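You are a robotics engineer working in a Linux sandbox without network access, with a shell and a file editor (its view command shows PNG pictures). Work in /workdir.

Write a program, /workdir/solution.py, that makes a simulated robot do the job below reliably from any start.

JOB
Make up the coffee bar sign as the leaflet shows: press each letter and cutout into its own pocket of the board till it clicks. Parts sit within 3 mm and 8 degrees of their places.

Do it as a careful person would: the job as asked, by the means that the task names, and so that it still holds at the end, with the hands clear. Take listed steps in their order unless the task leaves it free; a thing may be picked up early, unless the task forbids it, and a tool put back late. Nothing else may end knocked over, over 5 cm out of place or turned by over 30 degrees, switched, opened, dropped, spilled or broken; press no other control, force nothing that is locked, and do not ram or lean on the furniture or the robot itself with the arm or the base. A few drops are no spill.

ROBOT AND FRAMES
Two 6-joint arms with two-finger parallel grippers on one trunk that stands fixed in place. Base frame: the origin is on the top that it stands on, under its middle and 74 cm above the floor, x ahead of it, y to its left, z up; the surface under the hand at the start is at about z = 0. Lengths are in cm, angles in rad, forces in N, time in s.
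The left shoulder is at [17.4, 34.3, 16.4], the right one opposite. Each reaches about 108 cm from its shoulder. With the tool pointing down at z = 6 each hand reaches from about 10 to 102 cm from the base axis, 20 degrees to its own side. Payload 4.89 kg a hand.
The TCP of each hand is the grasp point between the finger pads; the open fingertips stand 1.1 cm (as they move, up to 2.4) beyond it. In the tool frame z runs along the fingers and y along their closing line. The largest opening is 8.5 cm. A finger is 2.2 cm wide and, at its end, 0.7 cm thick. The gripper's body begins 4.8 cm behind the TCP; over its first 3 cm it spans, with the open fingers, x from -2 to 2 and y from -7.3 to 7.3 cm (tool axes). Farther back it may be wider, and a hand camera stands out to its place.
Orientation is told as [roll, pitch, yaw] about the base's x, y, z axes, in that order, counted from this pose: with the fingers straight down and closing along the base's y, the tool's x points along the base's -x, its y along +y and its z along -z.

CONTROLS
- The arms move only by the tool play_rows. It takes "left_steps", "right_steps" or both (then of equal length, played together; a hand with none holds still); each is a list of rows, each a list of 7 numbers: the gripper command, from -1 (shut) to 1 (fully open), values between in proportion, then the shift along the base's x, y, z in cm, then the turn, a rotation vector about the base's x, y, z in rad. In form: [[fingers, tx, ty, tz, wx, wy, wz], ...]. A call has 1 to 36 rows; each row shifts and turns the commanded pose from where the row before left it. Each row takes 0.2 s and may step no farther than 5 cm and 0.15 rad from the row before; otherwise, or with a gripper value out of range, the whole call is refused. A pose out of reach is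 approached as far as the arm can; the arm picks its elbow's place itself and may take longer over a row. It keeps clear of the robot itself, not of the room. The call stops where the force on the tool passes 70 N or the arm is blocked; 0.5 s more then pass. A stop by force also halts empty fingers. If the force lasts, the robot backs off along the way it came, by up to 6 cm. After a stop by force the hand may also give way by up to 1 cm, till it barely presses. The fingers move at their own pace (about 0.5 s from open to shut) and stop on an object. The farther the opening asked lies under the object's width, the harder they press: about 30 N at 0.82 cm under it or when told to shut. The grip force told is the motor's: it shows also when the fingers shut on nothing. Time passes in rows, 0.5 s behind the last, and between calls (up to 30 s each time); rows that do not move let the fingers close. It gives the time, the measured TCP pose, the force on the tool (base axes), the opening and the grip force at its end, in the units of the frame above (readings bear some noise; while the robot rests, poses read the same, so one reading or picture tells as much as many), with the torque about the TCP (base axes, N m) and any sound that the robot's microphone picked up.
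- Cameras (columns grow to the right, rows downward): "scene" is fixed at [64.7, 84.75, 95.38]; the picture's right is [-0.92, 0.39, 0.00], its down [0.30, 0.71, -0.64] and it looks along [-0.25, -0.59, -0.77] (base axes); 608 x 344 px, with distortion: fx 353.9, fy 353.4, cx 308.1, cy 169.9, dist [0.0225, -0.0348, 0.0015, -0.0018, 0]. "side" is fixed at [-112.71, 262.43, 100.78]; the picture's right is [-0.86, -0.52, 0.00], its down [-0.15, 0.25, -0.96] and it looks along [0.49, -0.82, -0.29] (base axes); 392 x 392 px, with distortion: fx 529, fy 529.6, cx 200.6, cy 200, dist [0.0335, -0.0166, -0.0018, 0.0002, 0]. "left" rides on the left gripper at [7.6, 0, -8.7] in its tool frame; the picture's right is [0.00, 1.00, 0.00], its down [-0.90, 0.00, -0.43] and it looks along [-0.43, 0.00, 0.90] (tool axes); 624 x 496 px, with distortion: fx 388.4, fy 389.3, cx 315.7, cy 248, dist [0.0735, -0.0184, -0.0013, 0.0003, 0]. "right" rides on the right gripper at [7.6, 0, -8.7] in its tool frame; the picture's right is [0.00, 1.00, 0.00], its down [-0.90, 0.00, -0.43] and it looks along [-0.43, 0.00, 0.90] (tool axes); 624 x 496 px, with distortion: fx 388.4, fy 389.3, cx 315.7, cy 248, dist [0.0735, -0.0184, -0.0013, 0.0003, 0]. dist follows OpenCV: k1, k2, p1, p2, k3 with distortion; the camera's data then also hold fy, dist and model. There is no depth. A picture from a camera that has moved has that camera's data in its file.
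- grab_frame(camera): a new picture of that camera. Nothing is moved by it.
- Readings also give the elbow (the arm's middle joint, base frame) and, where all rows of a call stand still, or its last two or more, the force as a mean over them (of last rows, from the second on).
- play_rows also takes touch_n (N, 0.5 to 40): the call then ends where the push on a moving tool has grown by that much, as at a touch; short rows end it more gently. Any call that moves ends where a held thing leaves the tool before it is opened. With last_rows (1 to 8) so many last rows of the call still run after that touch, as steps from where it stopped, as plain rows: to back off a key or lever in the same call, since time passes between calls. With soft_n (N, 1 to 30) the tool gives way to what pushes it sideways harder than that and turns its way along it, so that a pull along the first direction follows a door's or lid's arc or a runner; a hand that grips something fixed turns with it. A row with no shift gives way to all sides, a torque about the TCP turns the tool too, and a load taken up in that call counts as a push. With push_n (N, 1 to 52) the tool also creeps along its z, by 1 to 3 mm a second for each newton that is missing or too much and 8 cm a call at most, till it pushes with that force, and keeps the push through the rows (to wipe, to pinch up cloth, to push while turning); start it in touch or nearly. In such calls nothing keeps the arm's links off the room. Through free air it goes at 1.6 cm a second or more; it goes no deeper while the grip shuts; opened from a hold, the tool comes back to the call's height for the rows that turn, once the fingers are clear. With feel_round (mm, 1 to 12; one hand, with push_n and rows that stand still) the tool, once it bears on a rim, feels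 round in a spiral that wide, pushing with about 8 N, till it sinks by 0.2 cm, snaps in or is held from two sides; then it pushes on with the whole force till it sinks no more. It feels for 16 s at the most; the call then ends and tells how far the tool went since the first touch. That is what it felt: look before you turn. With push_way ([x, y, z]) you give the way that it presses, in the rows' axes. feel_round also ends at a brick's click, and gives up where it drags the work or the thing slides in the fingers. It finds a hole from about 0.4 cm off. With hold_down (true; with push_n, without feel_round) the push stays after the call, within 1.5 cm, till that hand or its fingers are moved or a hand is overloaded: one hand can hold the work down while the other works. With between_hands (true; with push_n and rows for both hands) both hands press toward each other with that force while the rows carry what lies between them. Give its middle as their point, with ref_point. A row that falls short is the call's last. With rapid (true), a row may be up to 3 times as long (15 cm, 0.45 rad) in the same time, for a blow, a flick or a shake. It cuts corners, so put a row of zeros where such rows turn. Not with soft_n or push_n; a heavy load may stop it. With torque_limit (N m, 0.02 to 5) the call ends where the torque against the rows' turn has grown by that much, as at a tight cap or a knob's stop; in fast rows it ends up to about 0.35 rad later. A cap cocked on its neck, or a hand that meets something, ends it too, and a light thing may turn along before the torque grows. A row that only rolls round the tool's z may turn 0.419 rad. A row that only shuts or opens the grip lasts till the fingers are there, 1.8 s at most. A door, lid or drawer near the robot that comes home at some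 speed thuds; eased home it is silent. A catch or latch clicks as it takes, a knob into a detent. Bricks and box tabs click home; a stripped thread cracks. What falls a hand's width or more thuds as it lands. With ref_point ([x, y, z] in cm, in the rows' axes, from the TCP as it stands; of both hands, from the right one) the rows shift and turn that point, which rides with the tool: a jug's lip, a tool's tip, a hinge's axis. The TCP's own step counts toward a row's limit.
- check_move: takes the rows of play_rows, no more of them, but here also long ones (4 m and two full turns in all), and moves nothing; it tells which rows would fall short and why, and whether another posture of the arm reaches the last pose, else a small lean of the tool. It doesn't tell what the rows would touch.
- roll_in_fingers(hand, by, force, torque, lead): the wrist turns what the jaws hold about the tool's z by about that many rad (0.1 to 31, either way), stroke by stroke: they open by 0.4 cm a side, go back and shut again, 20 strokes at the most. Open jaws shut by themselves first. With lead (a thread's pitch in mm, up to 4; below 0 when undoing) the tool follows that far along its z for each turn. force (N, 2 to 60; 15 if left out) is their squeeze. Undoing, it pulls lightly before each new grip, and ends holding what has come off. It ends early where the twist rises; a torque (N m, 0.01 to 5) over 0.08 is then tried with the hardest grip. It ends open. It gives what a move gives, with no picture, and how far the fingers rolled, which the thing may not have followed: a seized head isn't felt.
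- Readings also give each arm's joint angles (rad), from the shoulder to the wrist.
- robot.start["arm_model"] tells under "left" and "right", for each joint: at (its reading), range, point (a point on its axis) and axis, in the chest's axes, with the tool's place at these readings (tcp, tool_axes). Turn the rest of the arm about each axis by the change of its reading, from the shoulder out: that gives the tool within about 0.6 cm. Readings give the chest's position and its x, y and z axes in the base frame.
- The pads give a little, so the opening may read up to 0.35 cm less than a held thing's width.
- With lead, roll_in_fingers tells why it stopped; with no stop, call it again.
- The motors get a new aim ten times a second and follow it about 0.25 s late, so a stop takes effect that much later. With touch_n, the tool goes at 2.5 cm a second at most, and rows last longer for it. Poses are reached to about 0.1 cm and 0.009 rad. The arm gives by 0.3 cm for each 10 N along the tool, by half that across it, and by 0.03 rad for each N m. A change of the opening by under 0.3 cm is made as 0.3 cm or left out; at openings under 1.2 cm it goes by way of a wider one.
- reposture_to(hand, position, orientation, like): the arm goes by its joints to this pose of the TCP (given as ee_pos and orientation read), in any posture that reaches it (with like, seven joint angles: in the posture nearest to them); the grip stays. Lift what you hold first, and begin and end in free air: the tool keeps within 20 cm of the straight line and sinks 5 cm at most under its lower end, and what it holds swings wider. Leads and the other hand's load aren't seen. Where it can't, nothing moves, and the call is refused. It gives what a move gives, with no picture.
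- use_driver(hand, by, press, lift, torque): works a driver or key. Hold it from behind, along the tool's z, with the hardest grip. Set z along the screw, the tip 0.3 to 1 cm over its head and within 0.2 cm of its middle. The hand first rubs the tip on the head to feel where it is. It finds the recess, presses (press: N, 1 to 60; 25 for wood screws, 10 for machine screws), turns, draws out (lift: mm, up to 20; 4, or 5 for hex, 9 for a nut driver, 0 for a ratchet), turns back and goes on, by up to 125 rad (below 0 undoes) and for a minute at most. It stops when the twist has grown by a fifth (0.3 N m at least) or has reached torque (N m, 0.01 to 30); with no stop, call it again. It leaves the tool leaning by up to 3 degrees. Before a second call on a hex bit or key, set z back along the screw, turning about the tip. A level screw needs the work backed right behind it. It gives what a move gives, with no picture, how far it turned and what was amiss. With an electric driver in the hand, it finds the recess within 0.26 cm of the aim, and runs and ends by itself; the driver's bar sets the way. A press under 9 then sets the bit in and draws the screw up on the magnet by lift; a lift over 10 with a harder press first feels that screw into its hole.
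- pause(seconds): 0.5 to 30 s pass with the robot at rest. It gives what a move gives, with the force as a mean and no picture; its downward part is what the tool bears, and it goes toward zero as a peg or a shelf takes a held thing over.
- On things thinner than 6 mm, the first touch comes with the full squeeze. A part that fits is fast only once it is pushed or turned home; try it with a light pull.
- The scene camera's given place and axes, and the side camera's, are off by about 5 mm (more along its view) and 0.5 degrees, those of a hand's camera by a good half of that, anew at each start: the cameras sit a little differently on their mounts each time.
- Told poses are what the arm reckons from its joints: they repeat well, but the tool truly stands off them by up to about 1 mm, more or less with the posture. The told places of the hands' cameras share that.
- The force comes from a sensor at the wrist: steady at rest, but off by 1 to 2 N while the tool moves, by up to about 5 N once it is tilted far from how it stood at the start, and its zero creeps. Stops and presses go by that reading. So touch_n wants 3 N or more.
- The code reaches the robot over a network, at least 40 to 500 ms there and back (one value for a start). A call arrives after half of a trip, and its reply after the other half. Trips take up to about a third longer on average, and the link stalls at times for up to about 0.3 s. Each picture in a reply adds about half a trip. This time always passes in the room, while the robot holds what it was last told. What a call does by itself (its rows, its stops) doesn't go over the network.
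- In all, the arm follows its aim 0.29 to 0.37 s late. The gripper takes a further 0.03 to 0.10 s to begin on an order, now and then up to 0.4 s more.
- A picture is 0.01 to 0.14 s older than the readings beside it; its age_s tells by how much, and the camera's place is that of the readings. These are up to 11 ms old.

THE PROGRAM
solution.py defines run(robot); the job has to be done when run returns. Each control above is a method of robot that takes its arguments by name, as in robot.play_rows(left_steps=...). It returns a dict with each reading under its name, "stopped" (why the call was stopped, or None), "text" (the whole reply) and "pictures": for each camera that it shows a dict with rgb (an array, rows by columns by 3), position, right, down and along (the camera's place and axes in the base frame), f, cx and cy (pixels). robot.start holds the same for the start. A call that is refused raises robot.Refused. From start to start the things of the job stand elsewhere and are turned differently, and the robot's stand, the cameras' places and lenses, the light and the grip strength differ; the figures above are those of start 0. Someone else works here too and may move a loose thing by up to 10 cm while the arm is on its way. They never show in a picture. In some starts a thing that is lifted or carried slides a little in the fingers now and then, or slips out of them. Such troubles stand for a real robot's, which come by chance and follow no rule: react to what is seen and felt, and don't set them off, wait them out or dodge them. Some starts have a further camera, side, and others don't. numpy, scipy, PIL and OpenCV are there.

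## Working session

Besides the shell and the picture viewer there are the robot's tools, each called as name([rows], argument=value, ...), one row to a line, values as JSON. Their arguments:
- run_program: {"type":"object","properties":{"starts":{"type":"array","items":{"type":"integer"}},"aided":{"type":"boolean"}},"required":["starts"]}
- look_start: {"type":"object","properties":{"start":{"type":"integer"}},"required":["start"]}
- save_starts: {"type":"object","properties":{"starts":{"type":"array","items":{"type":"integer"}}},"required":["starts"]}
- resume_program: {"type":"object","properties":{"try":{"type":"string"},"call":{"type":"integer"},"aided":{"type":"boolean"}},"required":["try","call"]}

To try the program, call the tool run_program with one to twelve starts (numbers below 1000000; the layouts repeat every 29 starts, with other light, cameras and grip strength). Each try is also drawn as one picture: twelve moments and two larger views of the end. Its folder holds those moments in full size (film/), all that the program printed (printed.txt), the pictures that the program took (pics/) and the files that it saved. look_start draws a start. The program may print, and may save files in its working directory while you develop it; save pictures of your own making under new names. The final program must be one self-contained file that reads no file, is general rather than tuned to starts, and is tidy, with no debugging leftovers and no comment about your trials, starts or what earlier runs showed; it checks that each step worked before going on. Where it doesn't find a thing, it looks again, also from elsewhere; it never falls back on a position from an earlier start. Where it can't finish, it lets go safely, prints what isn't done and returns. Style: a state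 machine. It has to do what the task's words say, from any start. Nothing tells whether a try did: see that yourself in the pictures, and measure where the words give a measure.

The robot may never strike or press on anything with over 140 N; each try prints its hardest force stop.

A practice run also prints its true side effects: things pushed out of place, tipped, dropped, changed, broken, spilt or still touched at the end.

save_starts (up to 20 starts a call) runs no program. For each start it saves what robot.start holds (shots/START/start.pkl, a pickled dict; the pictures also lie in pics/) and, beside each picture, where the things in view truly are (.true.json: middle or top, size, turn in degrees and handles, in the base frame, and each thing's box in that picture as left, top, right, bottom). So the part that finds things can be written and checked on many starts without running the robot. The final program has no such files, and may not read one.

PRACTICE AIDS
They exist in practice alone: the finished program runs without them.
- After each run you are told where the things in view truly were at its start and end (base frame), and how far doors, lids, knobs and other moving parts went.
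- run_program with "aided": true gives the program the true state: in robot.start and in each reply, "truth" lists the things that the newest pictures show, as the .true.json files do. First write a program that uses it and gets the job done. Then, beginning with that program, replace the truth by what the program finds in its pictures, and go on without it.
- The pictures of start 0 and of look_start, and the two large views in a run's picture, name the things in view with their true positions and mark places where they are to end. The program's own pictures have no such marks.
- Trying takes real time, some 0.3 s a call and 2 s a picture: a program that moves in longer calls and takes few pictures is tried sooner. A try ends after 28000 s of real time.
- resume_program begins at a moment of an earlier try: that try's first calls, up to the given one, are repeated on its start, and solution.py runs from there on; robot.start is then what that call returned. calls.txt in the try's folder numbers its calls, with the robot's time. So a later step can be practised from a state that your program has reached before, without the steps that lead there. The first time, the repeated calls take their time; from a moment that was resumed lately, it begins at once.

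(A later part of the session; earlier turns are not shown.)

```bash
cd /workdir && cat src/p6_hands.py src/p8_plan.py
```

```text
# ---------------------------------------------------------------- driving the robot

GIVE = 0.022                    # cm that an arm yields for each newton, at the least
SQUEEZE = 1.3                   # how far under a part's width the fingers are told to shut


class Trouble(Exception):
    """A step did not go as planned."""


class Slipped(Exception):
    """The held part has left the fingers."""


class Hands:
    """Moves the arms, keeps their latest readings and takes pictures."""

    MAX_ROWS = 36

    def __init__(self, robot, room):
        self.robot, self.room = robot, room
        self.reading = robot.start
        self.asked = {arm: FULL_OPENING for arm in room.arms}
        self.mounts = {arm: np.eye(4) for arm in room.arms}
        self.whites = {arm: np.ones(3) for arm in room.arms}
        self.holding = False
        self.gripped = 0.0      # the opening as the fingers last shut on something
        self.clicked = False
        self.pops = []          # where the hand was when some seated part was heard to come loose

    def postures(self):
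        return {arm: self.posture(arm) for arm in self.room.arms}

    def pose(self, arm):
        pose = pose_of(self.reading[arm.name + "_ee_pos"])
        pose[:3, :3] = Rotation.from_euler("xyz", self.reading[arm.name + "_orientation"]).as_matrix()
        return pose @ pose_of(rotvec=(0, np.pi, 0))

    def posture(self, arm):
        return arm.posture(self.pose(arm))

    def opening(self, arm):
        return float(np.clip(self.reading[arm.name + "_opening"], 0, FULL_OPENING))

    def rows(self, arm, steps):
        grip = float(np.clip(2 * self.asked[arm] / FULL_OPENING - 1, -1, 1))
        return [[grip, *map(float, step)] for step in steps]

    def play(self, arm, steps, **options):
        """Plays the steps; returns why they were stopped, or None."""
        rows = self.rows(arm, steps)
        for first in range(0, len(rows), self.MAX_ROWS):
            self.reading = self.robot.play_rows(**{arm.name + "_steps": rows[first:first + self.MAX_ROWS]}, **options)
            self.listen(arm)
            stopped = self.reading["stopped"]
            if self.holding and (self.opening(arm) < self.asked[arm] + 0.3 or "left the tool" in str(stopped)):
                self.holding = False
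                raise Slipped
            if stopped:
                return stopped
        return None

    def listen(self, arm):
        for sound in re.findall("snap|pop", str(self.reading.get("heard"))):
            if sound == "pop" and not (self.holding and self.clicked):
                self.pops.append(self.pose(arm)[:3, 3])
            self.clicked = sound == "snap"

    def steps_through(self, arm, *legs):
        """Steps along straight legs, each given as (pose at its end, cm per row)."""
        steps, pose = [], self.pose(arm)
        for goal, pace in legs:
            step, pose = step_between(pose, goal), goal
            count = int(max(np.linalg.norm(step[:3]) / pace, np.linalg.norm(step[3:]) / ROW_TURN)) + 1
            steps += [step / count] * count
        return steps

    def straight(self, arm, goal, pace=2.0, **options):
        return self.play(arm, self.steps_through(arm, (goal, pace)), **options)

    def rise(self, arm, by):
        if by > 0.05:
            self.straight(arm, shifted(self.pose(arm), by * UP))

    def clear(self, arm, load=None):
        """Rises till the hand and its load are above all that lies on the table."""
        balls = np.vstack(gripper_balls(self.opening(arm)))
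        lowest = (moved(self.pose(arm), balls[:, :3])[:, 2] - balls[:, 3]).min()
        if load is not None:
            lowest = min(lowest, moved(self.pose(arm), load)[:, 2].min())
        if lowest < self.room.travel_height():
            self.straight(arm, raised(self.pose(arm), self.room.travel_height() + 0.4 - lowest))

    def press(self, arm, force):
        self.play(arm, [np.zeros(6)] * 6, push_n=force, push_way=[0, 0, -1])

    def unload(self, arm):
        """Backs off by as much as the arm has given under its push."""
        for _ in range(3):
            force = self.reading[arm.name + "_force"][2]
            if force > 6:
                self.rise(arm, GIVE * force)

    def open(self, arm, opening):
        self.asked[arm], self.holding = opening, False
        self.play(arm, [np.zeros(6)])

    def grip(self, arm, width):
        self.asked[arm], self.holding, self.clicked = max(width - SQUEEZE, 0), True, False
        self.play(arm, [np.zeros(6)])
        self.gripped = self.opening(arm)

    def way_to(self, arm, goal, load=None):
        opening = max(self.opening(arm), self.asked[arm])
        return self.room.route(arm, self.posture(arm), goal, opening, load, self.posture(self.room.other(arm)))

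    def can_reach(self, arm, tool, above):
        """Asks the robot whether the hand gets to a pose from one above it; if not, the pose is barred."""
        way = self.way_to(arm, arm.posture(above))
        if way is not None:
            postures = np.vstack([np.linspace(a, b, 7)[1:] for a, b in zip(way, way[1:])])
            poses = [self.pose(arm), *arm.pose(postures), tool]
            answer = self.robot.check_move(**{arm.name + "_steps": self.rows(arm, map(step_between, poses, poses[1:]))})
            short = re.search(r"fall short: row ([\d, ]+)", answer["text"])
            if not short or max(map(int, re.findall(r"\d+", short[1]))) < len(poses) - 2:
                return True
        self.room.barred.append((arm, arm.posture(tool)))
        return False

    def travel(self, arm, goal, load=None):
        """Goes to a posture round whatever is in the way."""
        self.clear(arm, load)
        way = self.way_to(arm, goal, load)
        if way is None:
            self.room.barred.append((arm, goal))
            raise Trouble(f"the {arm.name} arm has no free way")
        poses = [self.pose(arm)]
        for a, b in zip(way, way[1:]):
            fine = arm.pose(np.linspace(a, b, 60))
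            rows = [max(np.divide(gap(p, q), (ROW_SHIFT, ROW_TURN))) for p, q in zip(fine, fine[1:])]
            used = np.r_[0, np.cumsum(rows)]
            pace = np.r_[0.5, np.ones(max(0, int(np.ceil(used[-1] - 1)))), 0.5]
            shares = np.interp(np.cumsum(pace) / pace.sum() * used[-1], used, np.linspace(0, 1, 60))
            poses += list(arm.pose(a + shares[:, None] * (b - a)))
            poses.append(poses[-1])
        self.play(arm, [step_between(p, q) for p, q in zip(poses, poses[1:-1])])
        self.confirm(arm, poses[-1])

    def confirm(self, arm, goal):
        distance, angle = gap(self.pose(arm), goal)
        if distance > 0.7 or angle > 0.06:
            self.room.barred.append((arm, arm.posture(goal)))
            raise Trouble(f"the {arm.name} arm fell short of its goal")

    def park(self, arm):
        if row_count(self.posture(arm), arm.parked) > 0.3:
            self.travel(arm, arm.parked)

    def go_look(self, arm, posture):
        """A picture from this posture, with the fingers wide and the other arm out of the way."""
        self.park(self.room.other(arm))
        self.clear(arm)
        self.asked[arm] = FULL_OPENING
        self.travel(arm, posture)
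        return self.look(arm)

    def look(self, arm, subject=None):
        """A picture of the hand's camera. `subject` is the pose of a part right before the fingers, which
        nothing but the hand itself can hide."""
        picture = self.robot.grab_frame(camera=arm.name)["pictures"][arm.name]
        view = View(picture, self.pose(arm) @ CAMERA_IN_TOOL, self.mounts[arm])
        own, other = (a.balls(self.posture(a), self.opening(a)) for a in (arm, self.room.other(arm)))
        links, hand = np.split(own, [len(arm.LINK_RADII)])
        view.hide_balls(np.vstack([links, other]))
        for body, pose in self.room.tall_things():
            view.hide(body, pose)
        if subject is not None:
            view.cover(view.hidden, subject[:3, 3] + 4.2 * BALL_POINTS, 0)
        view.hide_balls(hand)
        pixels = np.stack(np.meshgrid(range(4, view.width, 8), range(4, view.height, 8)), -1).reshape(-1, 2)
        points = view.on_level(pixels, 0)
        bare = pixels[view.shows(pixels) & self.room.over_table(points) & ~self.room.over_board(points, 3)]
        if len(bare) > 600:
            colours = cv2.blur(view.rgb.astype(np.float32), (5, 5))[bare[:, 1], bare[:, 0]] + 1e-3
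            self.whites[arm] = np.median(colours / colours[:, 1:2], 0)
        view.balance(self.whites[arm])
        return view


# ---------------------------------------------------------------- choosing grasps

LOOK_HEIGHT = 7.0               # above its grasp, the hand stops to look at a part
TILTS = (0, 15, 35, 45, 55)     # degrees about the closing line
WIDE, NARROW = 1.8, 0.8         # how far beyond a part's width the fingers open
TIP_GAP = 0.08                  # left under the fingertips
MAX_DROP = 0.45                 # how far above the table a part may be let go, where a fingertip is lower than it
SLIDES = np.linspace(-1.2, 1.2, 9)      # of a tilted pad along a part, for each unit of the tilt's sine


class Grasp:
    """The tool's pose in a part's frame, with the width between the pads."""

    def __init__(self, tool, width, cost):
        self.tool, self.width, self.cost = tool, width, cost


class Move:
    """One pick and place. Without a pocket the part is only set down, to be taken anew."""

    def __init__(self, arm, part, grasp, opening, goal, pocket=None):
        self.arm, self.part, self.grasp, self.opening, self.goal, self.pocket = arm, part, grasp, opening, goal, pocket
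        self.pick, place = part.pose @ grasp.tool, goal @ grasp.tool
        self.place = shifted(place, max(TIP_GAP - tip_height(place, grasp.width), 0) * UP)


def tip_height(tool, width):
    """Of the lowest corner of the fingertips."""
    x, y, z, height = np.moveaxis(tool[..., 2, :], -1, 0)
    return height + fingertip(width) * z - 1.1 * np.abs(x) - width / 2 * np.abs(y)


def tilt_of(tool):
    return np.degrees(np.arccos(np.clip(-tool[2, 2], -1, 1)))


def can_rest(tool):
    """Whether a held part can be left on the table with the tool turned like this."""
    return abs(tool[2, 1]) < 0.15 and tool[2, 2] < -0.5


def bites(tools, contacts, width):
    """For each tool pose, how far the contacts of both sides reach in between the pads."""
    sides = [(points - tools[:, None, :3, 3]) @ tools[0, :3, :3] for points in contacts]
    return np.min([((np.abs(side[..., 0]) < 1) * (fingertip(width) - side[..., 2])).max(1) for side in sides], 0)


def grasps(kind, pose, tilts, floor=0.0, rest=None, rises=(0, 0.2)):
    """The ways to take a part that lies at a pose, and that also allow to set it down as `rest` if given."""
    found = {}
    tilts = sorted({sign * tilt for tilt in np.radians(tilts) for sign in (1, -1)})
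    for grip, turn in itertools.product(kind.grips, kind.symmetries):
        closing, point = (pose @ turn)[:3, :3] @ grip.axis, moved(pose @ turn, grip.centre)
        if abs(closing[2]) > 0.6:
            continue
        up, contacts = unit(UP - closing[2] * closing), [moved(pose @ turn, points) for points in grip.contacts]
        point -= up * max(point @ up + 1 - min((points @ up).max() for points in contacts), 0)
        for tilt in tilts:
            aside = np.sin(tilt) * np.cross(up, closing)
            z = aside - np.cos(tilt) * up
            tool = pose_of(point - fingertip(grip.width) * z)
            tool[:3, :3] = np.c_[np.cross(closing, z), closing, z]
            there = tool if rest is None else rest @ inverse(pose) @ tool
            if rest is not None and not can_rest(there):
                continue
            least = max(floor + TIP_GAP - tip_height(tool, grip.width), 0) / up[2]
            for rise in least + np.array(rises):
                tools = shifted(np.tile(tool, (len(SLIDES), 1, 1)), rise * up + SLIDES[:, None] * aside)
                bite = bites(tools, contacts, grip.width)
                drop = np.maximum(TIP_GAP - tip_height(there @ inverse(tool) @ tools, grip.width), 0)
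                cost = (grip.cost + 0.0075 * (tilt_of(tool) ** 2 + tilt_of(there) ** 2) * (1 + (rest is not None))
                        + 10 * rise + 2 * np.abs(SLIDES) + 25 * drop + 60 * np.maximum(0.9 - bite, 0))
                best = np.where((bite > 0.35) & (drop < MAX_DROP), cost, np.inf).argmin()
                if bite[best] > 0.35 and drop[best] < MAX_DROP:
                    for roll in (0, np.pi):
                        grasp = Grasp(inverse(pose) @ tools[best] @ flat_pose(0, 0, 0, roll), grip.width, cost[best])
                        found.setdefault(tuple(grasp.tool.round(2).flat), grasp)
    return list(found.values())


class Planner:
    def __init__(self, room):
        self.room = room
        self.used_spots = []
        self.failed = []        # (kind, width) of each grip that did not hold

    def spare(self, arm, tools, width, opening, but, top=LOOK_HEIGHT, least=0.0):
        """For each tool pose the room to spare on the way down to it and as the fingers shut; exact if over `least`."""
        spare = np.where(tools[:, 2, 2] < -0.5, 1.0, -10.0)
        for rise, wide in ((0, opening), (top, opening), (0, width), (1.2, opening), (top / 2, opening)):
            free = spare > least
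            if free.any():
                postures = arm.posture(raised(tools[free], rise))
                spare[free] = np.minimum(spare[free], self.room.clearance(arm, postures, wide, but=but))
        return spare

    def usable(self, arm, pose, options, beyond, but, top=LOOK_HEIGHT, least=0.0):
        """{grasp: room to spare} of those grasps that are free with the part at this pose."""
        free = {}
        for width in sorted({grasp.width for grasp in options}):
            alike = [grasp for grasp in options if grasp.width == width]
            tools = np.array([pose @ grasp.tool for grasp in alike])
            spare = self.spare(arm, tools, width, min(width + beyond, FULL_OPENING), but, top, least)
            free.update((grasp, room) for grasp, room in zip(alike, spare) if room > least)
        return free

    def seatings(self, pocket):
        """(arm, grasp) with which a part can be pressed into a pocket, the tool as upright as can be."""
        seat = seat_pose(self.room.board, pocket)
        for tilts in (TILTS[:1], TILTS[1:2], TILTS[2:3], TILTS[3:]):
            options = grasps(POCKETS[pocket][0], seat, tilts, BOARD_SIZE[2] + 0.2)
            found = [(arm, grasp) for arm in self.room.arms
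                     for grasp in self.usable(arm, seat, options, NARROW, None, 3.5)]
            if found:
                least = min(grasp.cost for _, grasp in found)
                return [(arm, grasp) for arm, grasp in found if grasp.cost < least + 4]
        return []

    def picks(self, arm, part, options, but):
        """(grasp, opening) for those grasps with which the arm can take the part."""
        wide = self.usable(arm, part.pose, options, WIDE, but)
        narrow = self.usable(arm, part.pose, [grasp for grasp in options if grasp not in wide], NARROW, but)
        return ([(grasp, min(grasp.width + WIDE, FULL_OPENING)) for grasp in wide]
                + [(grasp, grasp.width + NARROW) for grasp in narrow])

    def insertions(self, part, pocket, seatings, but):
        """The moves that bring a part straight into its pocket."""
        moves, seat = [], seat_pose(self.room.board, pocket)
        for turn, arm in itertools.product(part.turns(), self.room.arms):
            if (part.pose @ turn)[2, 2] > 0.8:
                options = [Grasp(turn @ grasp.tool, grasp.width, grasp.cost) for a, grasp in seatings if a is arm]
                moves += [Move(arm, part, grasp, opening, seat @ inverse(turn), pocket)
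                          for grasp, opening in self.picks(arm, part, options, but)]
        return moves

    def spots(self, part, but):
        """Bare places on the table, the handiest first."""
        room = self.room
        cells = np.array([(x, room.board[1, 3] + y, 0) for x in range(12, 56, 3) for y in range(-45, 46, 3)])
        things = room.low_things(but) + room.tall_things()
        free = np.min([(moved(inverse(pose), cells + UP) @ body.planes[:, :3].T + body.planes[:, 3]).max(1)
                       for body, pose in things], 0) - part.kind.radius
        foot = np.min([np.linalg.norm(cells - arm.base, axis=1) for arm in room.arms], 0)
        cost = (np.linalg.norm(cells - part.pose[:3, 3], axis=1) + np.linalg.norm(cells - room.board[:3, 3], axis=1)
                - 6 * np.minimum(free, 8) + 3 * np.maximum(30 - foot, 0))
        chosen = []
        for i in np.argsort(cost):
            taken = chosen + self.used_spots[-3:]
            if free[i] > 2 and foot[i] > 15 and all(np.linalg.norm(cells[i] - spot) > 5 for spot in taken):
                chosen.append(cells[i])
        return chosen

    def set_downs(self, arm, part, picks, rest, spot, but):
        """The moves with these (grasp, opening) that leave the part on a spot, lying as `rest`."""
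        goals = [flat_pose(*spot, yaw) @ rest for yaw in np.arange(12) * np.pi / 6]
        moves = []
        for width in sorted({grasp.width for grasp, _ in picks}):
            alike = [Move(arm, part, grasp, opening, goal)
                     for grasp, opening in picks if grasp.width == width for goal in goals]
            tools = np.array([move.place for move in alike])
            moves += itertools.compress(alike, self.spare(arm, tools, width, width + NARROW, but) > 0)
        return moves

    def transfers(self, part, flips, now, but):
        """Moves that set a part down elsewhere, so many flips from face up, the handiest first."""
        kind = part.kind
        if flips == part.flips():
            rests = kind.rests_near(part.pose)[:1]
        else:
            rests = ([rest for rest in kind.alike(kind.usual_rests) if part.at(rest).flips() == flips]
                     or [rest for rest in kind.all_rests if part.at(rest).flips() == flips])
        ways = []
        for rest in rests:
            options = grasps(kind, part.pose, TILTS, rest=rest)
            for arm in self.room.arms:
                picks = sorted(self.picks(arm, part, options, but), key=lambda pick: pick[0].cost)
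                ways.append((arm, picks[:6], rest))
        for spot in self.spots(part, but)[:12]:
            moves = [move for arm, picks, rest in ways for move in self.set_downs(arm, part, picks, rest, spot, but)]
            goals = []
            for move in sorted(moves, key=lambda move: self.cost(move, now)):
                if not any(kind.gap(move.goal, goal)[1] < 0.8 for goal in goals):
                    goals.append(move.goal)
                    yield move

    def cost(self, move, now):
        arm, second = move.arm, self.room.other(move.arm)
        pick, place = arm.posture(move.pick), arm.posture(move.place)
        rows = row_count(now[arm], pick) + row_count(pick, place) + row_count(now[second], second.parked)
        return (move.grasp.cost + 0.3 * rows + 12 * (move.opening < move.grasp.width + 1)
                + 30 * (1 - min(move.part.quality, 0.7)))

    def first_move(self, part, pocket, seatings, now, steps, but):
        """The first of so many moves that bring a part into its pocket, or None."""
        if steps == 1:
            return min(self.insertions(part, pocket, seatings, but), key=lambda m: self.cost(m, now), default=None)
        for flips in range(max(part.flips() - 1, 0), min(part.flips(), steps - 2) + 1):
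            for move in itertools.islice(self.transfers(part, flips, now, but), 40 if steps == 2 else 5):
                if self.first_move(part.at(move.goal), pocket, seatings, now, steps - 1, but):
                    return move
        return None

    def plan(self, pocket, parts, now):
        """The best next move towards filling a pocket with one of these parts, or None.
        A stray, which does not lie flat on the table, is taken out of the way first."""
        strays = [part for part in parts if not part.on_table()]
        if strays:
            return self.retrieval(strays, now)
        seatings = self.seatings(pocket)
        if not seatings:
            return None
        for steps in range(1, 5):
            moves = [self.first_move(part, pocket, seatings, now, steps, part) for part in parts]
            if any(moves):
                return min(filter(None, moves), key=lambda move: self.cost(move, now))
        return self.retrieval(parts, now)

    def aside(self, arm, part, grasp, opening, now):
        """A move with this grasp that leaves the part on a bare spot, turned as little as can be; or None."""
        spots = self.spots(part, part)[:12]
        for rest in part.kind.rests_near(part.pose):
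            if can_rest(rest @ grasp.tool):
                for spot in spots:
                    moves = self.set_downs(arm, part, [(grasp, opening)], rest, spot, part)
                    if moves:
                        return min(moves, key=lambda move: self.cost(move, now))
        return None

    def retrieval(self, parts, now):
        """A move that takes one of these parts out from where it lies, by what the fingers can reach of it."""
        ranked = []
        for part in parts:
            options = grasps(part.kind, part.pose, TILTS[:4], rises=np.arange(0, 2.1, 0.2))
            ranked += [(grasp.cost + 2 * grasp.width + 25 * self.failed.count((part.kind, grasp.width))
                        + 150 * max(0.15 - spare, 0) + 25 * (WIDE - beyond) ** 2, arm, part, grasp, beyond)
                       for arm, beyond in itertools.product(self.room.arms, (1.4, NARROW, 0.5))
                       for grasp, spare in self.usable(arm, part.pose, options, beyond, part, least=-0.3).items()]
        ranked.sort(key=lambda entry: entry[0])
        moves = (self.aside(arm, part, grasp, grasp.width + beyond, now) for _, arm, part, grasp, beyond in ranked[:30])
        return next(filter(None, moves), None)

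    def pressings(self, pocket, now):
        """(arm, tool pose, opening) with which both fingertips rest on a part in its pocket, the handiest first."""
        kind, seat = POCKETS[pocket][0], seat_pose(self.room.board, pocket)
        found = []
        for grasp, arm in itertools.product(grasps(kind, seat, TILTS[:4], rises=[0]), self.room.arms):
            opening, tool = max(grasp.width - 1.8, 0.1), seat @ grasp.tool
            middle = np.r_[moved(tool, fingertip(grasp.width) * UP)[:2], seat[2, 3] + THICK / 2]
            tool = shifted(tool, middle - moved(tool, (-1.1 * np.sign(tool[2, 0].round(2)), 0, fingertip(opening))))
            postures = arm.posture(np.array([raised(tool, rise) for rise in (0.3, 2)]))
            if self.room.clearance(arm, postures, opening).min() > 0:
                found.append((grasp.cost + 0.3 * row_count(now[arm], postures[1]), arm, tool, opening))
        return [entry[1:] for entry in sorted(found, key=lambda entry: entry[0])]
```

```bash
cd /workdir && cat src/p5_see.py
```

```text
# ---------------------------------------------------------------- finding things in pictures

# Colours as the first two tones, with the table top as white.
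COLOURS = {"table": (0, 0), "face": (-0.05, -0.03), "wood": (0.17, -0.27), "cream": (0.03, -0.085),
           "yellow": (0.2, -0.55), "red": (0.64, -0.08), "brown": (0.31, -0.19), "blue": (-0.1, 0.03)}
# How far a guessed pose may be off, along and about x, y and z.
LYING = (3, 3, 0.06, 0.01, 0.01, 0.3)
ANYHOW = (1, 1, 1, 0.3, 0.3, 0.3)
IN_FINGERS = (0.3, 0.3, 0.06, 0.01, 0.01, 0.06)
GRIPPED = (0.06, 0.06, 0.08, 0.02, 0.03, 0.03)
ROUGH_BOARD = (3, 3, 0.4, 0.012, 0.012, 0.3)
KNOWN_BOARD = (0.5, 0.5, 0.06, 0.003, 0.003, 0.02)
NEAR = (14, 9, 5, 3, 2)                     # pixels within which edges are sought, round by round, from close by


def fit_edges(views, edges_at, pose, spread, reaches, axes=np.eye(3)):
    """Moves a pose until the model's edges lie on the pictures'. `edges_at(view, pose)` gives points,
    directions and the tones that change across each. Returns the pose, the share of edges found and
    their number."""
    expected, frame = pose, np.kron(np.eye(2), axes)
    stiffness = frame @ np.diag(1 / np.square(spread)) @ frame.T
    for reach in reaches:
        rows = np.vstack([edge_misses(view, pose, *edges_at(view, pose), reach) for view in views])
        if len(rows) < 12:
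            return pose, 0.0, 0
        miss, strength, slopes = rows[:, 0], rows[:, 1], rows[:, 2:]
        step, pull = np.zeros(6), stiffness @ step_between(pose, expected)
        for width in (1.0, 0.6, 0.4, 0.3):
            weight = strength / (1 + ((miss - slopes @ step) / (0.3 + width * reach / 2)) ** 2) ** 2
            weighted = slopes.T * weight / (1 + reach / 4) ** 2
            step = np.linalg.solve(weighted @ slopes + stiffness, weighted @ miss + pull)
        pose = stepped(pose, step)
    found = strength * np.exp(-0.5 * ((miss - slopes @ step) / 1.3) ** 2)
    return pose, found.mean(), found.sum()


def edge_misses(view, pose, points, along, change, reach):
    """For each edge point in sight: how far off the picture's edge is, how sure, and how a step moves it."""
    points, along = moved(pose, points), along @ pose[:3, :3].T
    pixels = view.project(points)
    shown = view.shows(pixels, 4)
    if not shown.any():
        return np.zeros((0, 8))
    points, along, change, pixels = points[shown], along[shown], change[shown], pixels[shown]
    tangent = unit(view.project(points + 0.02 * along) - pixels)
    normal = tangent[:, ::-1] * (1, -1)
    slopes = ((view.project(points + 1e-4 * np.eye(3)[:, None]) - pixels) * normal).sum(-1).T / 1e-4
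    return np.column_stack([*nearest_edges(view, pixels, tangent, normal, change, reach),
                            slopes, np.cross(points - pose[:3, 3], slopes)])


def nearest_edges(view, pixels, tangent, normal, change, reach):
    """Along each normal, the offset of the best edge and how sure it is (0 to 1)."""
    across = np.arange(-reach - 4, reach + 5.0)
    line = pixels[:, None] + across[:, None] * normal[:, None]
    profile = np.mean([view.sample(view.tones, line + shift * tangent[:, None]) for shift in (-2, 0, 2)], 0)
    steps = (profile[:, 2:] - profile[:, :-2])
    steps = (steps[:, :-2] + 2 * steps[:, 1:-1] + steps[:, 2:]) / 4
    size = np.linalg.norm(steps * change[:, None], axis=-1)
    across, inner = across[3:-3], size[:, 1:-1]
    peak = (inner >= size[:, :-2]) & (inner >= size[:, 2:]) & view.shows(line[:, 3:-3])
    best = (peak * np.minimum(inner, 1.5 + 0.2 * inner) * np.exp(-0.5 * (across / reach) ** 2)).argmax(1)
    rows = np.arange(len(best))
    before, top, after = size[rows, best], size[rows, best + 1], size[rows, best + 2]
    offset = across[best] + np.clip(0.5 * (after - before) / np.maximum(2 * top - before - after, 1e-6), -0.5, 0.5)
    return offset, peak[rows, best] * top ** 4 / (top ** 4 + 0.6 ** 4)


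def fit_part(views, kind, pose, spread, reaches, axes=np.eye(3)):
    hue = 1 / min(0.35 * np.linalg.norm(COLOURS[kind.colour]), 0.07)
    points, along, first, second = np.moveaxis(kind.edges, 1, 0)

    def edges_at(view, pose):
        eye = moved(inverse(pose), view.eye)
        sight = unit(eye - points)
        facing = np.c_[(sight * first).sum(1), (sight * second).sum(1)]
        ray = (points + 0.04 * (first + second))[:, None] + np.linspace(0.15, 4.5, 24)[:, None] * sight[:, None]
        shown = (facing.max(1) > 0.1) & ~kind.contains(ray).any(1)
        crease = facing.min(1) > 0
        top = first[:, 2] * eye[2] > 0
        wide = facing.max(1) * THICK * view.focal[0] / np.linalg.norm(eye) > 4
        use = shown & (top | (~crease & wide))
        change = np.where(top[:, None], (hue, hue, 1 / 0.12), (hue, hue, 1 / 0.3))
        return points[use], along[use], change[use]

    return fit_edges(views, edges_at, pose, spread, reaches, axes)


def fit_board(view, room, pose, spread, reaches=(10, 6, 3, 2)):
    """Fits the board's outline, the rims of its open pockets and the top edges of the seated parts."""
    hues = (1 / 0.07, 1 / 0.07)
    rings = [(BOARD.rings[0], BOARD.half, 0.6, 1.5, 1 / 0.15)]
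    covered = np.zeros_like(view.hidden)
    for i, (kind, x, y) in enumerate(POCKETS):
        if i in room.filled:
            rings += [(ring + (x, y), BOARD.half - POCKET_DEPTH + THICK, 0.4, 0.1, 1 / 0.12) for ring in kind.rings]
            view.cover(covered, moved(seat_pose(pose, i), kind.corners * 1.05))
        else:
            rings.append((POCKET_RIMS[i], BOARD.half, 0.3, 0.1, 0))
    edges = []
    for ring, z, spacing, trim, light in rings:
        spots, sides = along_ring(ring, spacing, trim)
        points, along = lifted(spots, z), np.cross(UP, lifted(outward(ring), 0))[sides]
        free = (z > BOARD.half) | (view.sample(covered, view.project(moved(pose, points))[None])[0] == 0)
        edges.append(np.stack([points, along, np.tile((*hues, light), (len(points), 1))])[:, free])
    edges = np.concatenate(edges, 1)
    return fit_edges([view], lambda *_: edges, pose, spread, reaches)


def fit_mount(sightings, board):
    """The correction of a hand camera's told place, and the board's pose, that fit all sightings best.
    A sighting is the camera's told pose with the board's pose as seen from the camera."""
    def unpack(values):
        return pose_of(values[:3], values[3:6]), board @ flat_pose(*values[6:8], 0, values[8])

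    def misfit(values):
        mount, pose = unpack(values)
        return np.concatenate([values[:6] / np.repeat((0.3, 0.006), 3)] + [
            step_between(pose, told @ mount @ seen) / (0.05, 0.05, 0.06, 0.003, 0.003, 0.003)
            for told, seen in sightings])

    return unpack(least_squares(misfit, np.zeros(9), loss="soft_l1", f_scale=2).x)


def contrast(image, shown, width):
    """What differs from its surroundings, and zero where nothing is in sight."""
    shown = shown.astype(np.float32)
    around = cv2.GaussianBlur(image * shown, (0, 0), width) / (cv2.GaussianBlur(shown, (0, 0), width) + 1e-3)
    return np.clip(image - around, -0.5, 0.5) * shown


def find_board(view, room):
    """The board's pose, if enough of it is in this picture."""
    cell, size = 0.5, 90
    middle = np.array([32, 0, BOARD_SIZE[2]])
    red = cv2.GaussianBlur(view.tones[..., 0] + view.tones[..., 2], (0, 0), 1.5)
    patch = contrast(*view.flattened(red, middle, (180, 240), cell), 2 / cell)
    guesses = []
    for yaw in np.arange(0, 2 * np.pi, 0.06):
        drawn = np.full((size, size), 200, np.uint8)
        for ring, shade in [(BOARD.rings[0], 0)] + [(rim, 255) for rim in POCKET_RIMS]:
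            corners = moved(flat_pose(0, 0, 0, yaw), lifted(ring, 0))[:, :2] / cell + (size - 1) / 2
            cv2.fillPoly(drawn, [np.int32(corners * 16)], shade, cv2.LINE_AA, 4)
        model = contrast(drawn / np.float32(255), np.ones_like(drawn), 2 / cell)
        _, score, _, place = cv2.minMaxLoc(cv2.matchTemplate(patch, model, cv2.TM_CCORR))
        x, y = middle[:2] + (np.array(place) + (size - np.array(patch.shape[::-1])) / 2) * cell
        guesses.append((score, flat_pose(x, y, BOARD.half, yaw)))
    guesses.sort(key=lambda guess: -guess[0])
    pose, quality, count = max((fit_board(view, room, pose, ROUGH_BOARD) for _, pose in guesses[:4]),
                               key=lambda fit: fit[1] * fit[2])
    return flat_pose(*pose[:2, 3], BOARD.half, yaw_of(pose)) if quality > 0.6 and count > 100 else None


def find_leaflet(views):
    """The leaflet's pose by the pattern of its pictures, and how well they match (0 to 1)."""
    cell, wide, high = 0.5, 92, 54
    drawn = np.full((high, wide), 170, np.uint8)
    sheet = [(-21, 0), (21, 0), (21, 30), (-21, 30)]
    for shade, corners in [(1.0, sheet)] + LEAFLET_PICTURES:
        cv2.fillPoly(drawn, [np.int32((np.array(corners) / cell + ((wide - 1) / 2, 3)) * 16)], 255 * shade, cv2.LINE_AA, 4)
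    model = contrast(np.log(drawn.astype(np.float32)), np.ones_like(drawn), 2.5 / cell)
    right, up = np.meshgrid(np.arange(-130, 130.5) * cell, (np.arange(high) - 3) * cell)
    sheet = np.stack([np.where(up > 0, up * np.sin(LEAFLET_LEAN), up), -right, up.clip(0) * np.cos(LEAFLET_LEAN)], -1)
    lights = [cv2.GaussianBlur(view.tones[..., 2], (0, 0), 2) for view in views]

    def match(x, yaw):
        plane = flat_pose(x, 0, 0, yaw)
        product, energy = 0, 0
        for view, light in zip(views, lights):
            pixels = view.project(moved(plane, sheet))
            shown = view.shows(pixels)
            patch = contrast(view.sample(light, pixels), shown, 2.5 / cell)
            product += cv2.matchTemplate(patch, model, cv2.TM_CCORR)[0]
            energy += cv2.matchTemplate(patch * patch + np.float32(0.01) * shown, np.ones_like(model), cv2.TM_CCORR)[0] / 2
            energy += cv2.matchTemplate(shown.astype(np.float32), model * model, cv2.TM_CCORR)[0] / 2
        score = product / (energy + 0.25 * (model * model).sum())
        along = right[0, score.argmax()] + (wide - 1) / 2 * cell
        return score.max(), x, yaw, plane @ flat_pose(0, -along, 0)

    best = max((match(x, yaw) for x in np.arange(42, 70, 1.5) for yaw in np.arange(-0.4, 0.41, 0.08)),
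               key=lambda m: m[0])
    for size in (1, 0.5, 0.5, 0.25):
        best = max((match(best[1] + size * a, best[2] + size * b) for a in (-1, 0, 1) for b in (-0.05, 0, 0.05)),
                   key=lambda m: m[0])
    return best[3], best[0]


def plain_face(view, room):
    """Marks the pixels that show the board's face, away from its edge and its pockets."""
    mask = np.zeros_like(view.hidden)
    view.cover(mask, moved(room.board, lifted(along_ring(grown(BOARD.rings[0], -0.6), 0.5)[0], BOARD.half)))
    for rim in POCKET_RIMS:
        view.cover(mask, moved(room.board, lifted(grown(rim, 0.25), BOARD.half)), 0)
    return mask


def colour_labels(view, room):
    """For each pixel the number of its colour in COLOURS."""
    size = (view.width // 8, view.height // 8)
    pixels = np.stack(np.meshgrid(*[np.arange(n) * 8 + 3.5 for n in size]), -1)
    points = view.on_level(pixels, BOARD.half).reshape(pixels.shape[:2] + (3,))
    on_board = room.over_board(points, 1.0)
    scale = view.focal[0] / view.eye[2]
    hues = cv2.GaussianBlur(view.tones[..., :2], (0, 0), 0.8 + 0.04 * scale)
    # the table's own colour drifts a little with glare and shade
    small = cv2.resize(hues, size, interpolation=cv2.INTER_AREA)
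    bare = (view.shows(pixels) & ~on_board & (np.linalg.norm(small, axis=-1) < 0.045)).astype(np.float32)
    drift = cv2.GaussianBlur(small * bare[..., None], (0, 0), 0.4 * scale)
    drift /= cv2.GaussianBlur(bare, (0, 0), 0.4 * scale)[..., None] + 0.05
    hues -= cv2.resize(drift, hues.shape[1::-1])
    off_board = cv2.resize(np.float32(~on_board), hues.shape[1::-1], interpolation=cv2.INTER_NEAREST)
    no_wood = np.maximum(off_board, plain_face(view, room))
    distances = []
    for name, colour in COLOURS.items():
        colour = np.float32(colour)
        palest = 0.75 - 0.3 * no_wood * (np.linalg.norm(colour) > 0.2)
        amount = np.clip(hues @ colour / max(colour @ colour, 1e-6), palest, 1.2)
        distances.append(np.linalg.norm(hues - amount[..., None] * colour, axis=-1)
                         + {"face": off_board, "wood": no_wood}.get(name, 0))
    return np.argmin(distances, 0)


def has_colour(labels, colour):
    return labels == list(COLOURS).index(colour)


def draw_part(image, kind, pose, project):
    """Marks the part's silhouette; `project` turns points of the room into places in the image."""
    ends = [[np.int32(16 * project(moved(pose, lifted(ring, z)))) for ring in kind.rings]
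            for z in (kind.half, -kind.half)]
    for end in ends:
        cv2.fillPoly(image, end, 1, shift=4)
    for top, bottom in zip(*ends):
        for i in range(len(top)):
            cv2.fillConvexPoly(image, np.array([top[i - 1], top[i], bottom[i], bottom[i - 1]]), 1, shift=4)
    return image


class Patch:
    """A picture's votes for and against a part (1 to -1), laid on a level plane round a point.
    `shifts` are the moves of a part that are to be scored."""

    def __init__(self, view, votes, middle, cell, shifts):
        self.view, self.middle, self.cell, self.size = view, middle, cell, round(9.6 / cell)
        cells = np.rint(self._project(middle + shifts) - (self.size - 1) / 2).astype(int)
        extra = np.abs(cells).max() + 1
        self.columns, self.rows = (cells + extra).T
        self.votes = np.prod(view.flattened(votes, middle, (self.size + 2 * extra,) * 2, cell), 0, np.float32)
        self.inner = self.votes[extra:-extra, extra:-extra]

    def _project(self, points):
        rays = points - self.view.eye
        spots = self.view.eye + rays * (self.middle[2] - self.view.eye[2]) / rays[:, 2:]
        return (spots - self.middle)[:, :2] / self.cell + (self.size - 1) / 2

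    def _drawn(self, kind, pose):
        return draw_part(np.zeros((self.size, self.size), np.float32), kind, pose, self._project)

    def scores(self, kind, pose):
        return cv2.matchTemplate(self.votes, self._drawn(kind, pose), cv2.TM_CCORR)[self.rows, self.columns]

    def areas(self, kind, pose):
        """Of the part's silhouette: how much has votes for it, how much has any votes, and all of it."""
        drawn = self._drawn(kind, pose)
        return (drawn * self.inner.clip(0)).sum(), (drawn * np.abs(self.inner)).sum(), drawn.sum()


def match_part(views, votes, guesses, spread, slack, tries, lift=0.0, cell=0.1):
    """The Part that fits best. Each guess (kind, pose) may be `slack` cm off sideways and `lift` in height."""
    middle = np.mean([pose[:3, 3] for _, pose in guesses], 0)
    sideways = np.arange(-slack, slack + 0.01, cell)
    shifts = np.stack(np.meshgrid(sideways, sideways, np.arange(-lift, lift + 0.01, 0.3)), -1).reshape(-1, 3)
    patches = [Patch(view, vote, middle, cell, shifts) for view, vote in zip(views, votes)]
    ranked = []
    for kind, pose in guesses:
        scores = sum(patch.scores(kind, pose) for patch in patches)
        ranked.append((scores.max(), kind, shifted(pose, shifts[scores.argmax()])))
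    ranked.sort(key=lambda entry: -entry[0])
    reaches = [int(np.ceil(views[0].scale(middle) * cm)) + 1 for cm in (0.1 + 1.2 * cell, 0.05 + cell, 0.08, 0.04)]
    tried, fitted = [], []
    for _, kind, pose in ranked:
        if not any(kind is k and np.all(np.less(kind.gap(pose, p), (0.5, 0.2))) for k, p in tried):
            tried.append((kind, pose))
            pose, edges, _ = fit_part(views, kind, pose, spread, reaches)
            fitted.append((*np.sum([patch.areas(kind, pose) for patch in patches], 0), edges, kind, pose))
        if len(tried) == tries:
            break
    most = max(fit[0] for fit in fitted)
    quality, kind, pose = max(((edges * inside / (seen + most - inside + 1) * np.sqrt(seen / (area + 1)), kind, pose)
                               for inside, seen, area, edges, kind, pose in fitted), key=lambda fit: fit[0])
    return Part(kind, pose, quality, np.linalg.norm(middle - views[0].eye))


def yawed(kind, rest, count):
    """The poses that look different among so many turns of a resting pose about the upright."""
    alike = any(rest[2, :3] @ turn[:3, :3] @ rest[2, :3] > 0.999 for turn in kind.symmetries[1:])
    return [flat_pose(0, 0, 0, 2 * np.pi * i / count) @ rest for i in range(count // 2 if alike else count)]


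def find_parts(view, room):
    """The parts that lie on the table in a picture."""
    kinds = [kind for kind in KINDS.values() if room.missing(kind) > 0]
    labels, hidden = colour_labels(view, room), view.hidden
    brush = np.ones((2 * int(0.2 * view.focal[0] / view.eye[2]) + 1,) * 2, np.uint8)
    found = []
    for colour in sorted({kind.colour for kind in kinds}):
        coloured, view.hidden = has_colour(labels, colour), hidden.copy()
        for part in room.seated():
            view.hide(part.kind, part.pose)
        for _ in range(2):      # parts that touch make one blob: the second round takes what the first left
            rest = cv2.morphologyEx(np.uint8(coloured & (view.hidden == 0)), cv2.MORPH_OPEN, brush)
            _, _, boxes, centres = cv2.connectedComponentsWithStats(cv2.morphologyEx(rest, cv2.MORPH_CLOSE, brush))
            for box, centre in zip(boxes[1:], centres[1:]):
                point, right, below = view.on_level(centre + np.array([(0, 0), (1, 0), (0, 1)]), THICK / 2)
                pixel = np.linalg.norm(np.cross(right - point, below - point))
                if (not 2 < box[4] * pixel < 100 or np.linalg.norm(point - view.eye) > 75
                        or not room.over_table(point) or room.over_board(view.on_level(centre, BOARD_SIZE[2] + 0.6))):
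                    continue
                slack = max(1.2, np.sqrt(pixel) * max(box[2:4]) / 2 - 2.5)
                part = identify(view, room, coloured, [k for k in kinds if k.colour == colour], centre, slack)
                if part.quality > 0.35 and not room.over_board(part.pose[:3, 3]):
                    found.append(part)
                    view.hide(part.kind, part.pose)
                else:
                    view.hidden[box[1]:box[1] + box[3], box[0]:box[0] + box[2]] = 1
    view.hidden = hidden
    return found


def identify(view, room, coloured, kinds, pixel, slack):
    """The part at a blob of colour: one that lies as parts mostly do, or else in any other way."""
    def best(rests, tries):
        guesses = [(kind, shifted(pose, view.on_level(pixel, rest[2, 3])[0] * (1, 1, 0)))
                   for kind, rest in rests for pose in yawed(kind, rest, 30)]
        return match_part([view], [np.float32(2 * coloured - 1)], guesses, LYING, slack, tries)

    part = best([(kind, rest) for kind in kinds for rest in kind.usual_rests], 5)
    if part.quality < 0.85 and any(kind in room.fallen for kind in kinds):
        other = best([(kind, rest) for kind in kinds if kind in room.fallen for rest in kind.rests], 10)
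        part = other if other.quality > part.quality + 0.05 else part
    part.pose = part.kind.settled(part.pose)
    return part


def note_parts(view, room):
    """Brings the room's list of loose parts up to date with a picture; returns the parts taken from it."""
    found = find_parts(view, room)
    for old in [part for part in room.loose if part.on_table()]:
        close = np.linalg.norm(old.pose[:3, 3] - view.eye) < old.distance + 10
        new = min(found, key=lambda part: gap(part.pose, old.pose)[0], default=None)
        if new is None or gap(new.pose, old.pose)[0] > 2:
            in_sight = view.shows(view.project(moved(old.pose, old.kind.corners * 1.3))).all()
            if in_sight and close and not room.over_board(
                    view.on_level(view.project(old.pose[:3, 3]), BOARD_SIZE[2] + THICK), 1):
                room.loose.remove(old)
        elif (new.quality > min(old.quality, 0.65 if close and new.kind is old.kind else 0.8)
              or not room.missing(old.kind)):
            new.succeed(old)
            room.loose.remove(old)
        else:
            found.remove(new)
    room.loose += found
    return found


def stray_votes(view, room, colour):
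    """Per pixel: 1 where the colour shows and no known part accounts for it, 0 where it is too dark to
    tell or a known part looks the same or may stand in front, and -1 elsewhere."""
    alike, others = np.zeros_like(view.hidden), np.zeros_like(view.hidden)
    for part in room.seated() + room.loose:
        if view.shows(view.project(moved(part.pose, part.kind.corners))).any():
            draw_part(alike if part.kind.colour == colour else others, part.kind, part.pose, view.project)
    alike = cv2.dilate(alike, np.ones((5, 5), np.uint8))
    votes = np.where(has_colour(colour_labels(view, room), colour), 1, others - 1.0)
    light, face = view.tones[..., 2], plain_face(view, room) > alike + others + view.hidden
    if face.any():
        light = light - np.median(light[face])
        pale = np.linalg.norm(COLOURS[colour]) < 0.2
        votes[np.where(votes > 0, pale & (light < 0.25), light < -0.15)] = 0
    return np.float32(votes * (1 - alike))


def stray_place(views, votes, room, around, reach):
    """Where, within reach of a place, the pictures agree on most of a stray colour; or None."""
    if not views:
        return None
    cell, size = 0.2, int(10 * reach)
    x, y = np.meshgrid(*[(np.arange(size) - (size - 1) / 2) * cell] * 2)
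    places = []
    for z in (1.0, 2.0, 3.0, 4.0):
        middle = np.r_[around[:2], z]
        patches = [np.prod(view.flattened(vote, middle, (size, size), cell), 0, np.float32)
                   for view, vote in zip(views, votes)]
        agreed = cv2.morphologyEx(np.mean(patches, 0).clip(0), cv2.MORPH_OPEN, np.ones((2, 2), np.uint8))
        points = middle + np.stack([x, y, 0 * x], -1)
        amount = cv2.GaussianBlur(agreed * room.over_table(points), (0, 0), 1.2 / cell)
        places.append((amount.max(), points.reshape(-1, 3)[amount.argmax()]))
    amount, place = max(places, key=lambda entry: entry[0])
    return np.r_[place[:2], 2.6] if amount > 0.08 else None


def find_stray(views, votes, kind, place):
    """The part near a place, however it lies or leans, from pictures of several sides."""
    leans = [np.zeros(3)] + [angle * direction(360 * i / count) for angle, count in ((0.3, 6), (0.6, 10))
                             for i in range(count)]
    ups = []
    for rest in (pose_of(rotvec=lean) @ rest for lean in leans for rest in kind.rests):
        if all(up[2, :3] @ turn[:3, :3] @ rest[2, :3] < 0.975 for up in ups for turn in kind.symmetries):
            ups.append(rest)
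    anyhow = [(kind, shifted(pose, place - pose[:3, 3])) for up in ups for pose in yawed(kind, up, 24)]
    level = [(kind, shifted(pose, np.r_[place[:2], floor])) for floor in (0, BOARD_SIZE[2] - POCKET_DEPTH, BOARD_SIZE[2])
             for rest in kind.rests for pose in yawed(kind, rest, 30)]
    return max(match_part(views, votes, level, ANYHOW, 1.8, 12, cell=0.2),
               match_part(views, votes, anyhow, ANYHOW, 1.8, 25, lift=2.1, cell=0.2), key=lambda part: part.quality)


def fit_held(view, kind, tool, held, pushed):
    """The pose of the part in the fingers, or None. Since it was at `held` it may have swung and sunk
    or, if it was pushed on, have risen."""
    fits = []
    for sunk, swing in itertools.product(np.arange(-4 * pushed, 7) * 0.2, (0, -0.12, 0.12)):
        guess = shifted(tool @ stepped(held, np.array([0, 0, 0, 0, swing, 0])), -sunk * UP)
        pose, share, count = fit_part([view], kind, guess, GRIPPED, NEAR[2:], tool[:3, :3])
        fits.append((count * 0.85 ** (bool(sunk) + 2 * bool(swing)), share, pose))
    _, share, pose = max(fits, key=lambda fit: fit[0])
    return pose if share > 0.35 else None


def is_seated(view, board, pocket, within=0.17):
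    kind, seat = POCKETS[pocket][0], seat_pose(board, pocket)
    if view.shows(view.project(moved(seat, kind.corners))).mean() < 0.7:
        return False
    pose, share, _ = fit_part([view], kind, seat, (0.5, 0.5, 0.05, 0.02, 0.02, 0.2), (6, 4, 2))
    distance, angle = gap(pose, seat)
    return share > 0.55 and distance < within and angle < 0.1
```

```bash
cd /workdir && cat lg.sh; cat ins.sh; grep -n -i "force\b\|stopped\|Trouble\|TROUBLE" runs/033_start214/log.txt | grep -v "touch\|None" | cut -c1-170 | head -70
```

```text
#!/bin/bash
# lg.sh run from-look to-look
awk -v a="look #$2 " -v b="look #$3 " 'index($0,a){p=1} index($0,b){p=0} p' /workdir/runs/$1*/log.txt | sed 's/stopped in row/STOP/; s/ (\(left\|right\) hand)//; s/the force on the tool changed.*/touch/; s/cpu=[0-9]*//; s/, /,/g' | cut -c1-${4:-170}
#!/bin/bash
# compact insertion log: ins.sh run from to
./lg.sh $1 $2 $3 300 | grep -v "n=[0-9]*  t=.*off" | sed "s/{'touch_n': \([0-9]\)}/T\1/; s/{'push_n': \([0-9.]*\),[^}]*}/PUSH\1/; s/ at \[[^]]*\]\(.*off\)/\1/; s/ t=[0-9.]*//; s/   play //" | cut -c1-${4:-130}
452:   play l n=1  t=525.8 at [20.64, 9.54, 5.56] F=[0.1, 0.1, 2.9] op=2.75 stopped in row 1 (left hand): the held thing left the tool; the commanded p 
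453:       {'stopped': 'stopped in row 1 (left hand): the held thing left the tool; the commanded pose is now the measured one', 'stopped in row 1 (left hand)': 'the held
657:   play r n=1  t=745.7 at [10.69, 9.78, 5.6] F=[0.2, -0.2, 2.4] op=2.73 stopped in row 1 (right hand): the held thing left the tool; the commanded  
658:       {'stopped': 'stopped in row 1 (right hand): the held thing left the tool; the commanded pose is now the measured one', 'stopped in row 1 (right hand)': 'the he
2266:   play l n=6 {'push_n': 40.0, 'push_way': [0, 0, -1]} t=3124.0 at [16.62, 16.71, 5.61] F=[1.4, -1.0, -0.3] op=1.6 stopped in row 6 (left hand): the force on the too
2267:       {'stopped': 'stopped in row 6 (left hand): the force on the tool passed its limit at 70 N (the readings are from after the stop); the commanded pose is now th
2540:   play l n=1  t=3431.7 at [32.7, 23.37, 5.24] F=[2.3, -0.8, 0.2] op=1.2 stopped in row 1 (left hand): the held thing left the tool; the commanded p 
2541:       {'stopped': 'stopped in row 1 (left hand): the held thing left the tool; the commanded pose is now the measured one', 'stops so far': '1, the hardest at 70 N'
2605:   play l n=1  t=3509.5 at [32.77, 26.64, 5.12] F=[0.3, -1.4, -0.2] op=2.29 stopped in row 1 (left hand): the held thing left the tool; the commanded p 
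2606:       {'stopped': 'stopped in row 1 (left hand): the held thing left the tool; the commanded pose is now the measured one', 'stops so far': '1, the hardest at 70 N'
```

```bash
cd /workdir && sed -n 2235,2275p runs/033_start214/log.txt | cut -c1-190; grep -n "look #190 \|look #324 " runs/033_start214/log.txt
```

```text
   play l n=3  t=3086.8 at [14.42, 17.95, 7.71] F=[0.8, -0.4, -1.9] op=4.24  
lost_hold [11 steam] cpu=693
   play l n=1  t=3088.2 at [14.42, 17.95, 7.71] F=[0.9, -0.4, -2.0] op=4.83  
   play l n=2  t=3089.7 at [14.39, 17.97, 10.69] F=[0.7, -0.3, -2.0] op=4.83  
!!! SETBACK steam the part slipped from the fingers
choose [11 steam] cpu=693
approach [11 steam] cpu=693
locate [11 steam] cpu=693
   play l n=4  t=3091.5 at [13.29, 17.98, 21.87] F=[0.5, -0.6, -2.2] op=8.53  
   look #340 left
      fit_board [0.154, -0.039, -0.03, -0.001, -0.0, 0.001] 0.84 678
      note_parts 
      stray_place [17.57, 16.64, 2.6]
   play l n=5  t=3094.7 at [15.27, 17.59, 14.79] F=[0.2, 0.7, -2.4] op=8.53  
   look #341 left
      fit_board [0.077, -0.006, -0.013, 0.001, 0.001, 0.003] 0.83 653
   play l n=19  t=3100.0 at [18.5, 14.36, 14.77] F=[1.3, -0.5, -1.7] op=8.53  
   look #342 left
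      fit_board [0.094, 0.01, 0.02, 0.001, -0.0, 0.001] 0.79 455
   play l n=10  t=3103.6 at [15.81, 14.87, 14.73] F=[1.1, 0.6, -1.9] op=8.53  
   look #343 left
      fit_board [0.125, -0.009, -0.018, -0.001, 0.0, 0.002] 0.82 593
   play l n=25  t=3110.1 at [19.33, 18.38, 14.72] F=[-0.3, -1.3, -2.7] op=8.53  
   look #344 left
      fit_board [0.05, -0.034, -0.009, -0.0, -0.0, 0.003] 0.81 490
      stray_place [16.87, 16.94, 2.6]
      find_stray q=0.65 [16.53, 16.77, 2.39] tilt 1 yaw -2 table=False seat=True true [([8.8, -6.2, 1.0], -84.0, 0), ([16.6, 16.7, 2.4], -2.0, 0), ([21.6, 71.2, 1.0], -30.0, 0)]
approach [11 steam] cpu=698
press_home [11 steam] cpu=698
   play l n=8  t=3117.5 at [16.61, 16.85, 7.68] F=[0.4, -0.2, -2.3] op=1.85  
   play l n=17 {'touch_n': 4} t=3121.7 at [16.61, 16.86, 5.73] F=[0.6, -0.2, -1.2] op=1.85 stopped in row 17 (left hand): the force on the tool changed by as much as  
   play l n=6 {'push_n': 40.0, 'push_way': [0, 0, -1]} t=3124.0 at [16.62, 16.71, 5.61] F=[1.4, -1.0, -0.3] op=1.6 stopped in row 6 (left hand): the force on the tool passed its limit at 70 
       {'stopped': 'stopped in row 6 (left hand): the force on the tool passed its limit at 70 N (the readings are from after the stop); the commanded pose is now the measured one', 'heard':
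   play l n=2  t=3125.4 at [16.55, 16.76, 7.62] F=[0.3, -0.8, -2.1] op=1.91  
choose [11 steam] cpu=698
approach [12 steam] cpu=698
   play l n=1  t=3127.0 at [16.55, 16.76, 7.61] F=[0.3, -0.7, -2.3] op=5.4  
   play l n=20  t=3132.7 at [21.75, 71.26, 10.27] F=[0.4, -0.6, -2.3] op=5.4  
look_below [12 steam] cpu=698
   look #345 left
      note_parts steam:0.86@[21.7, 71.1]
1156:   look #190 left
2113:   look #324 left
```

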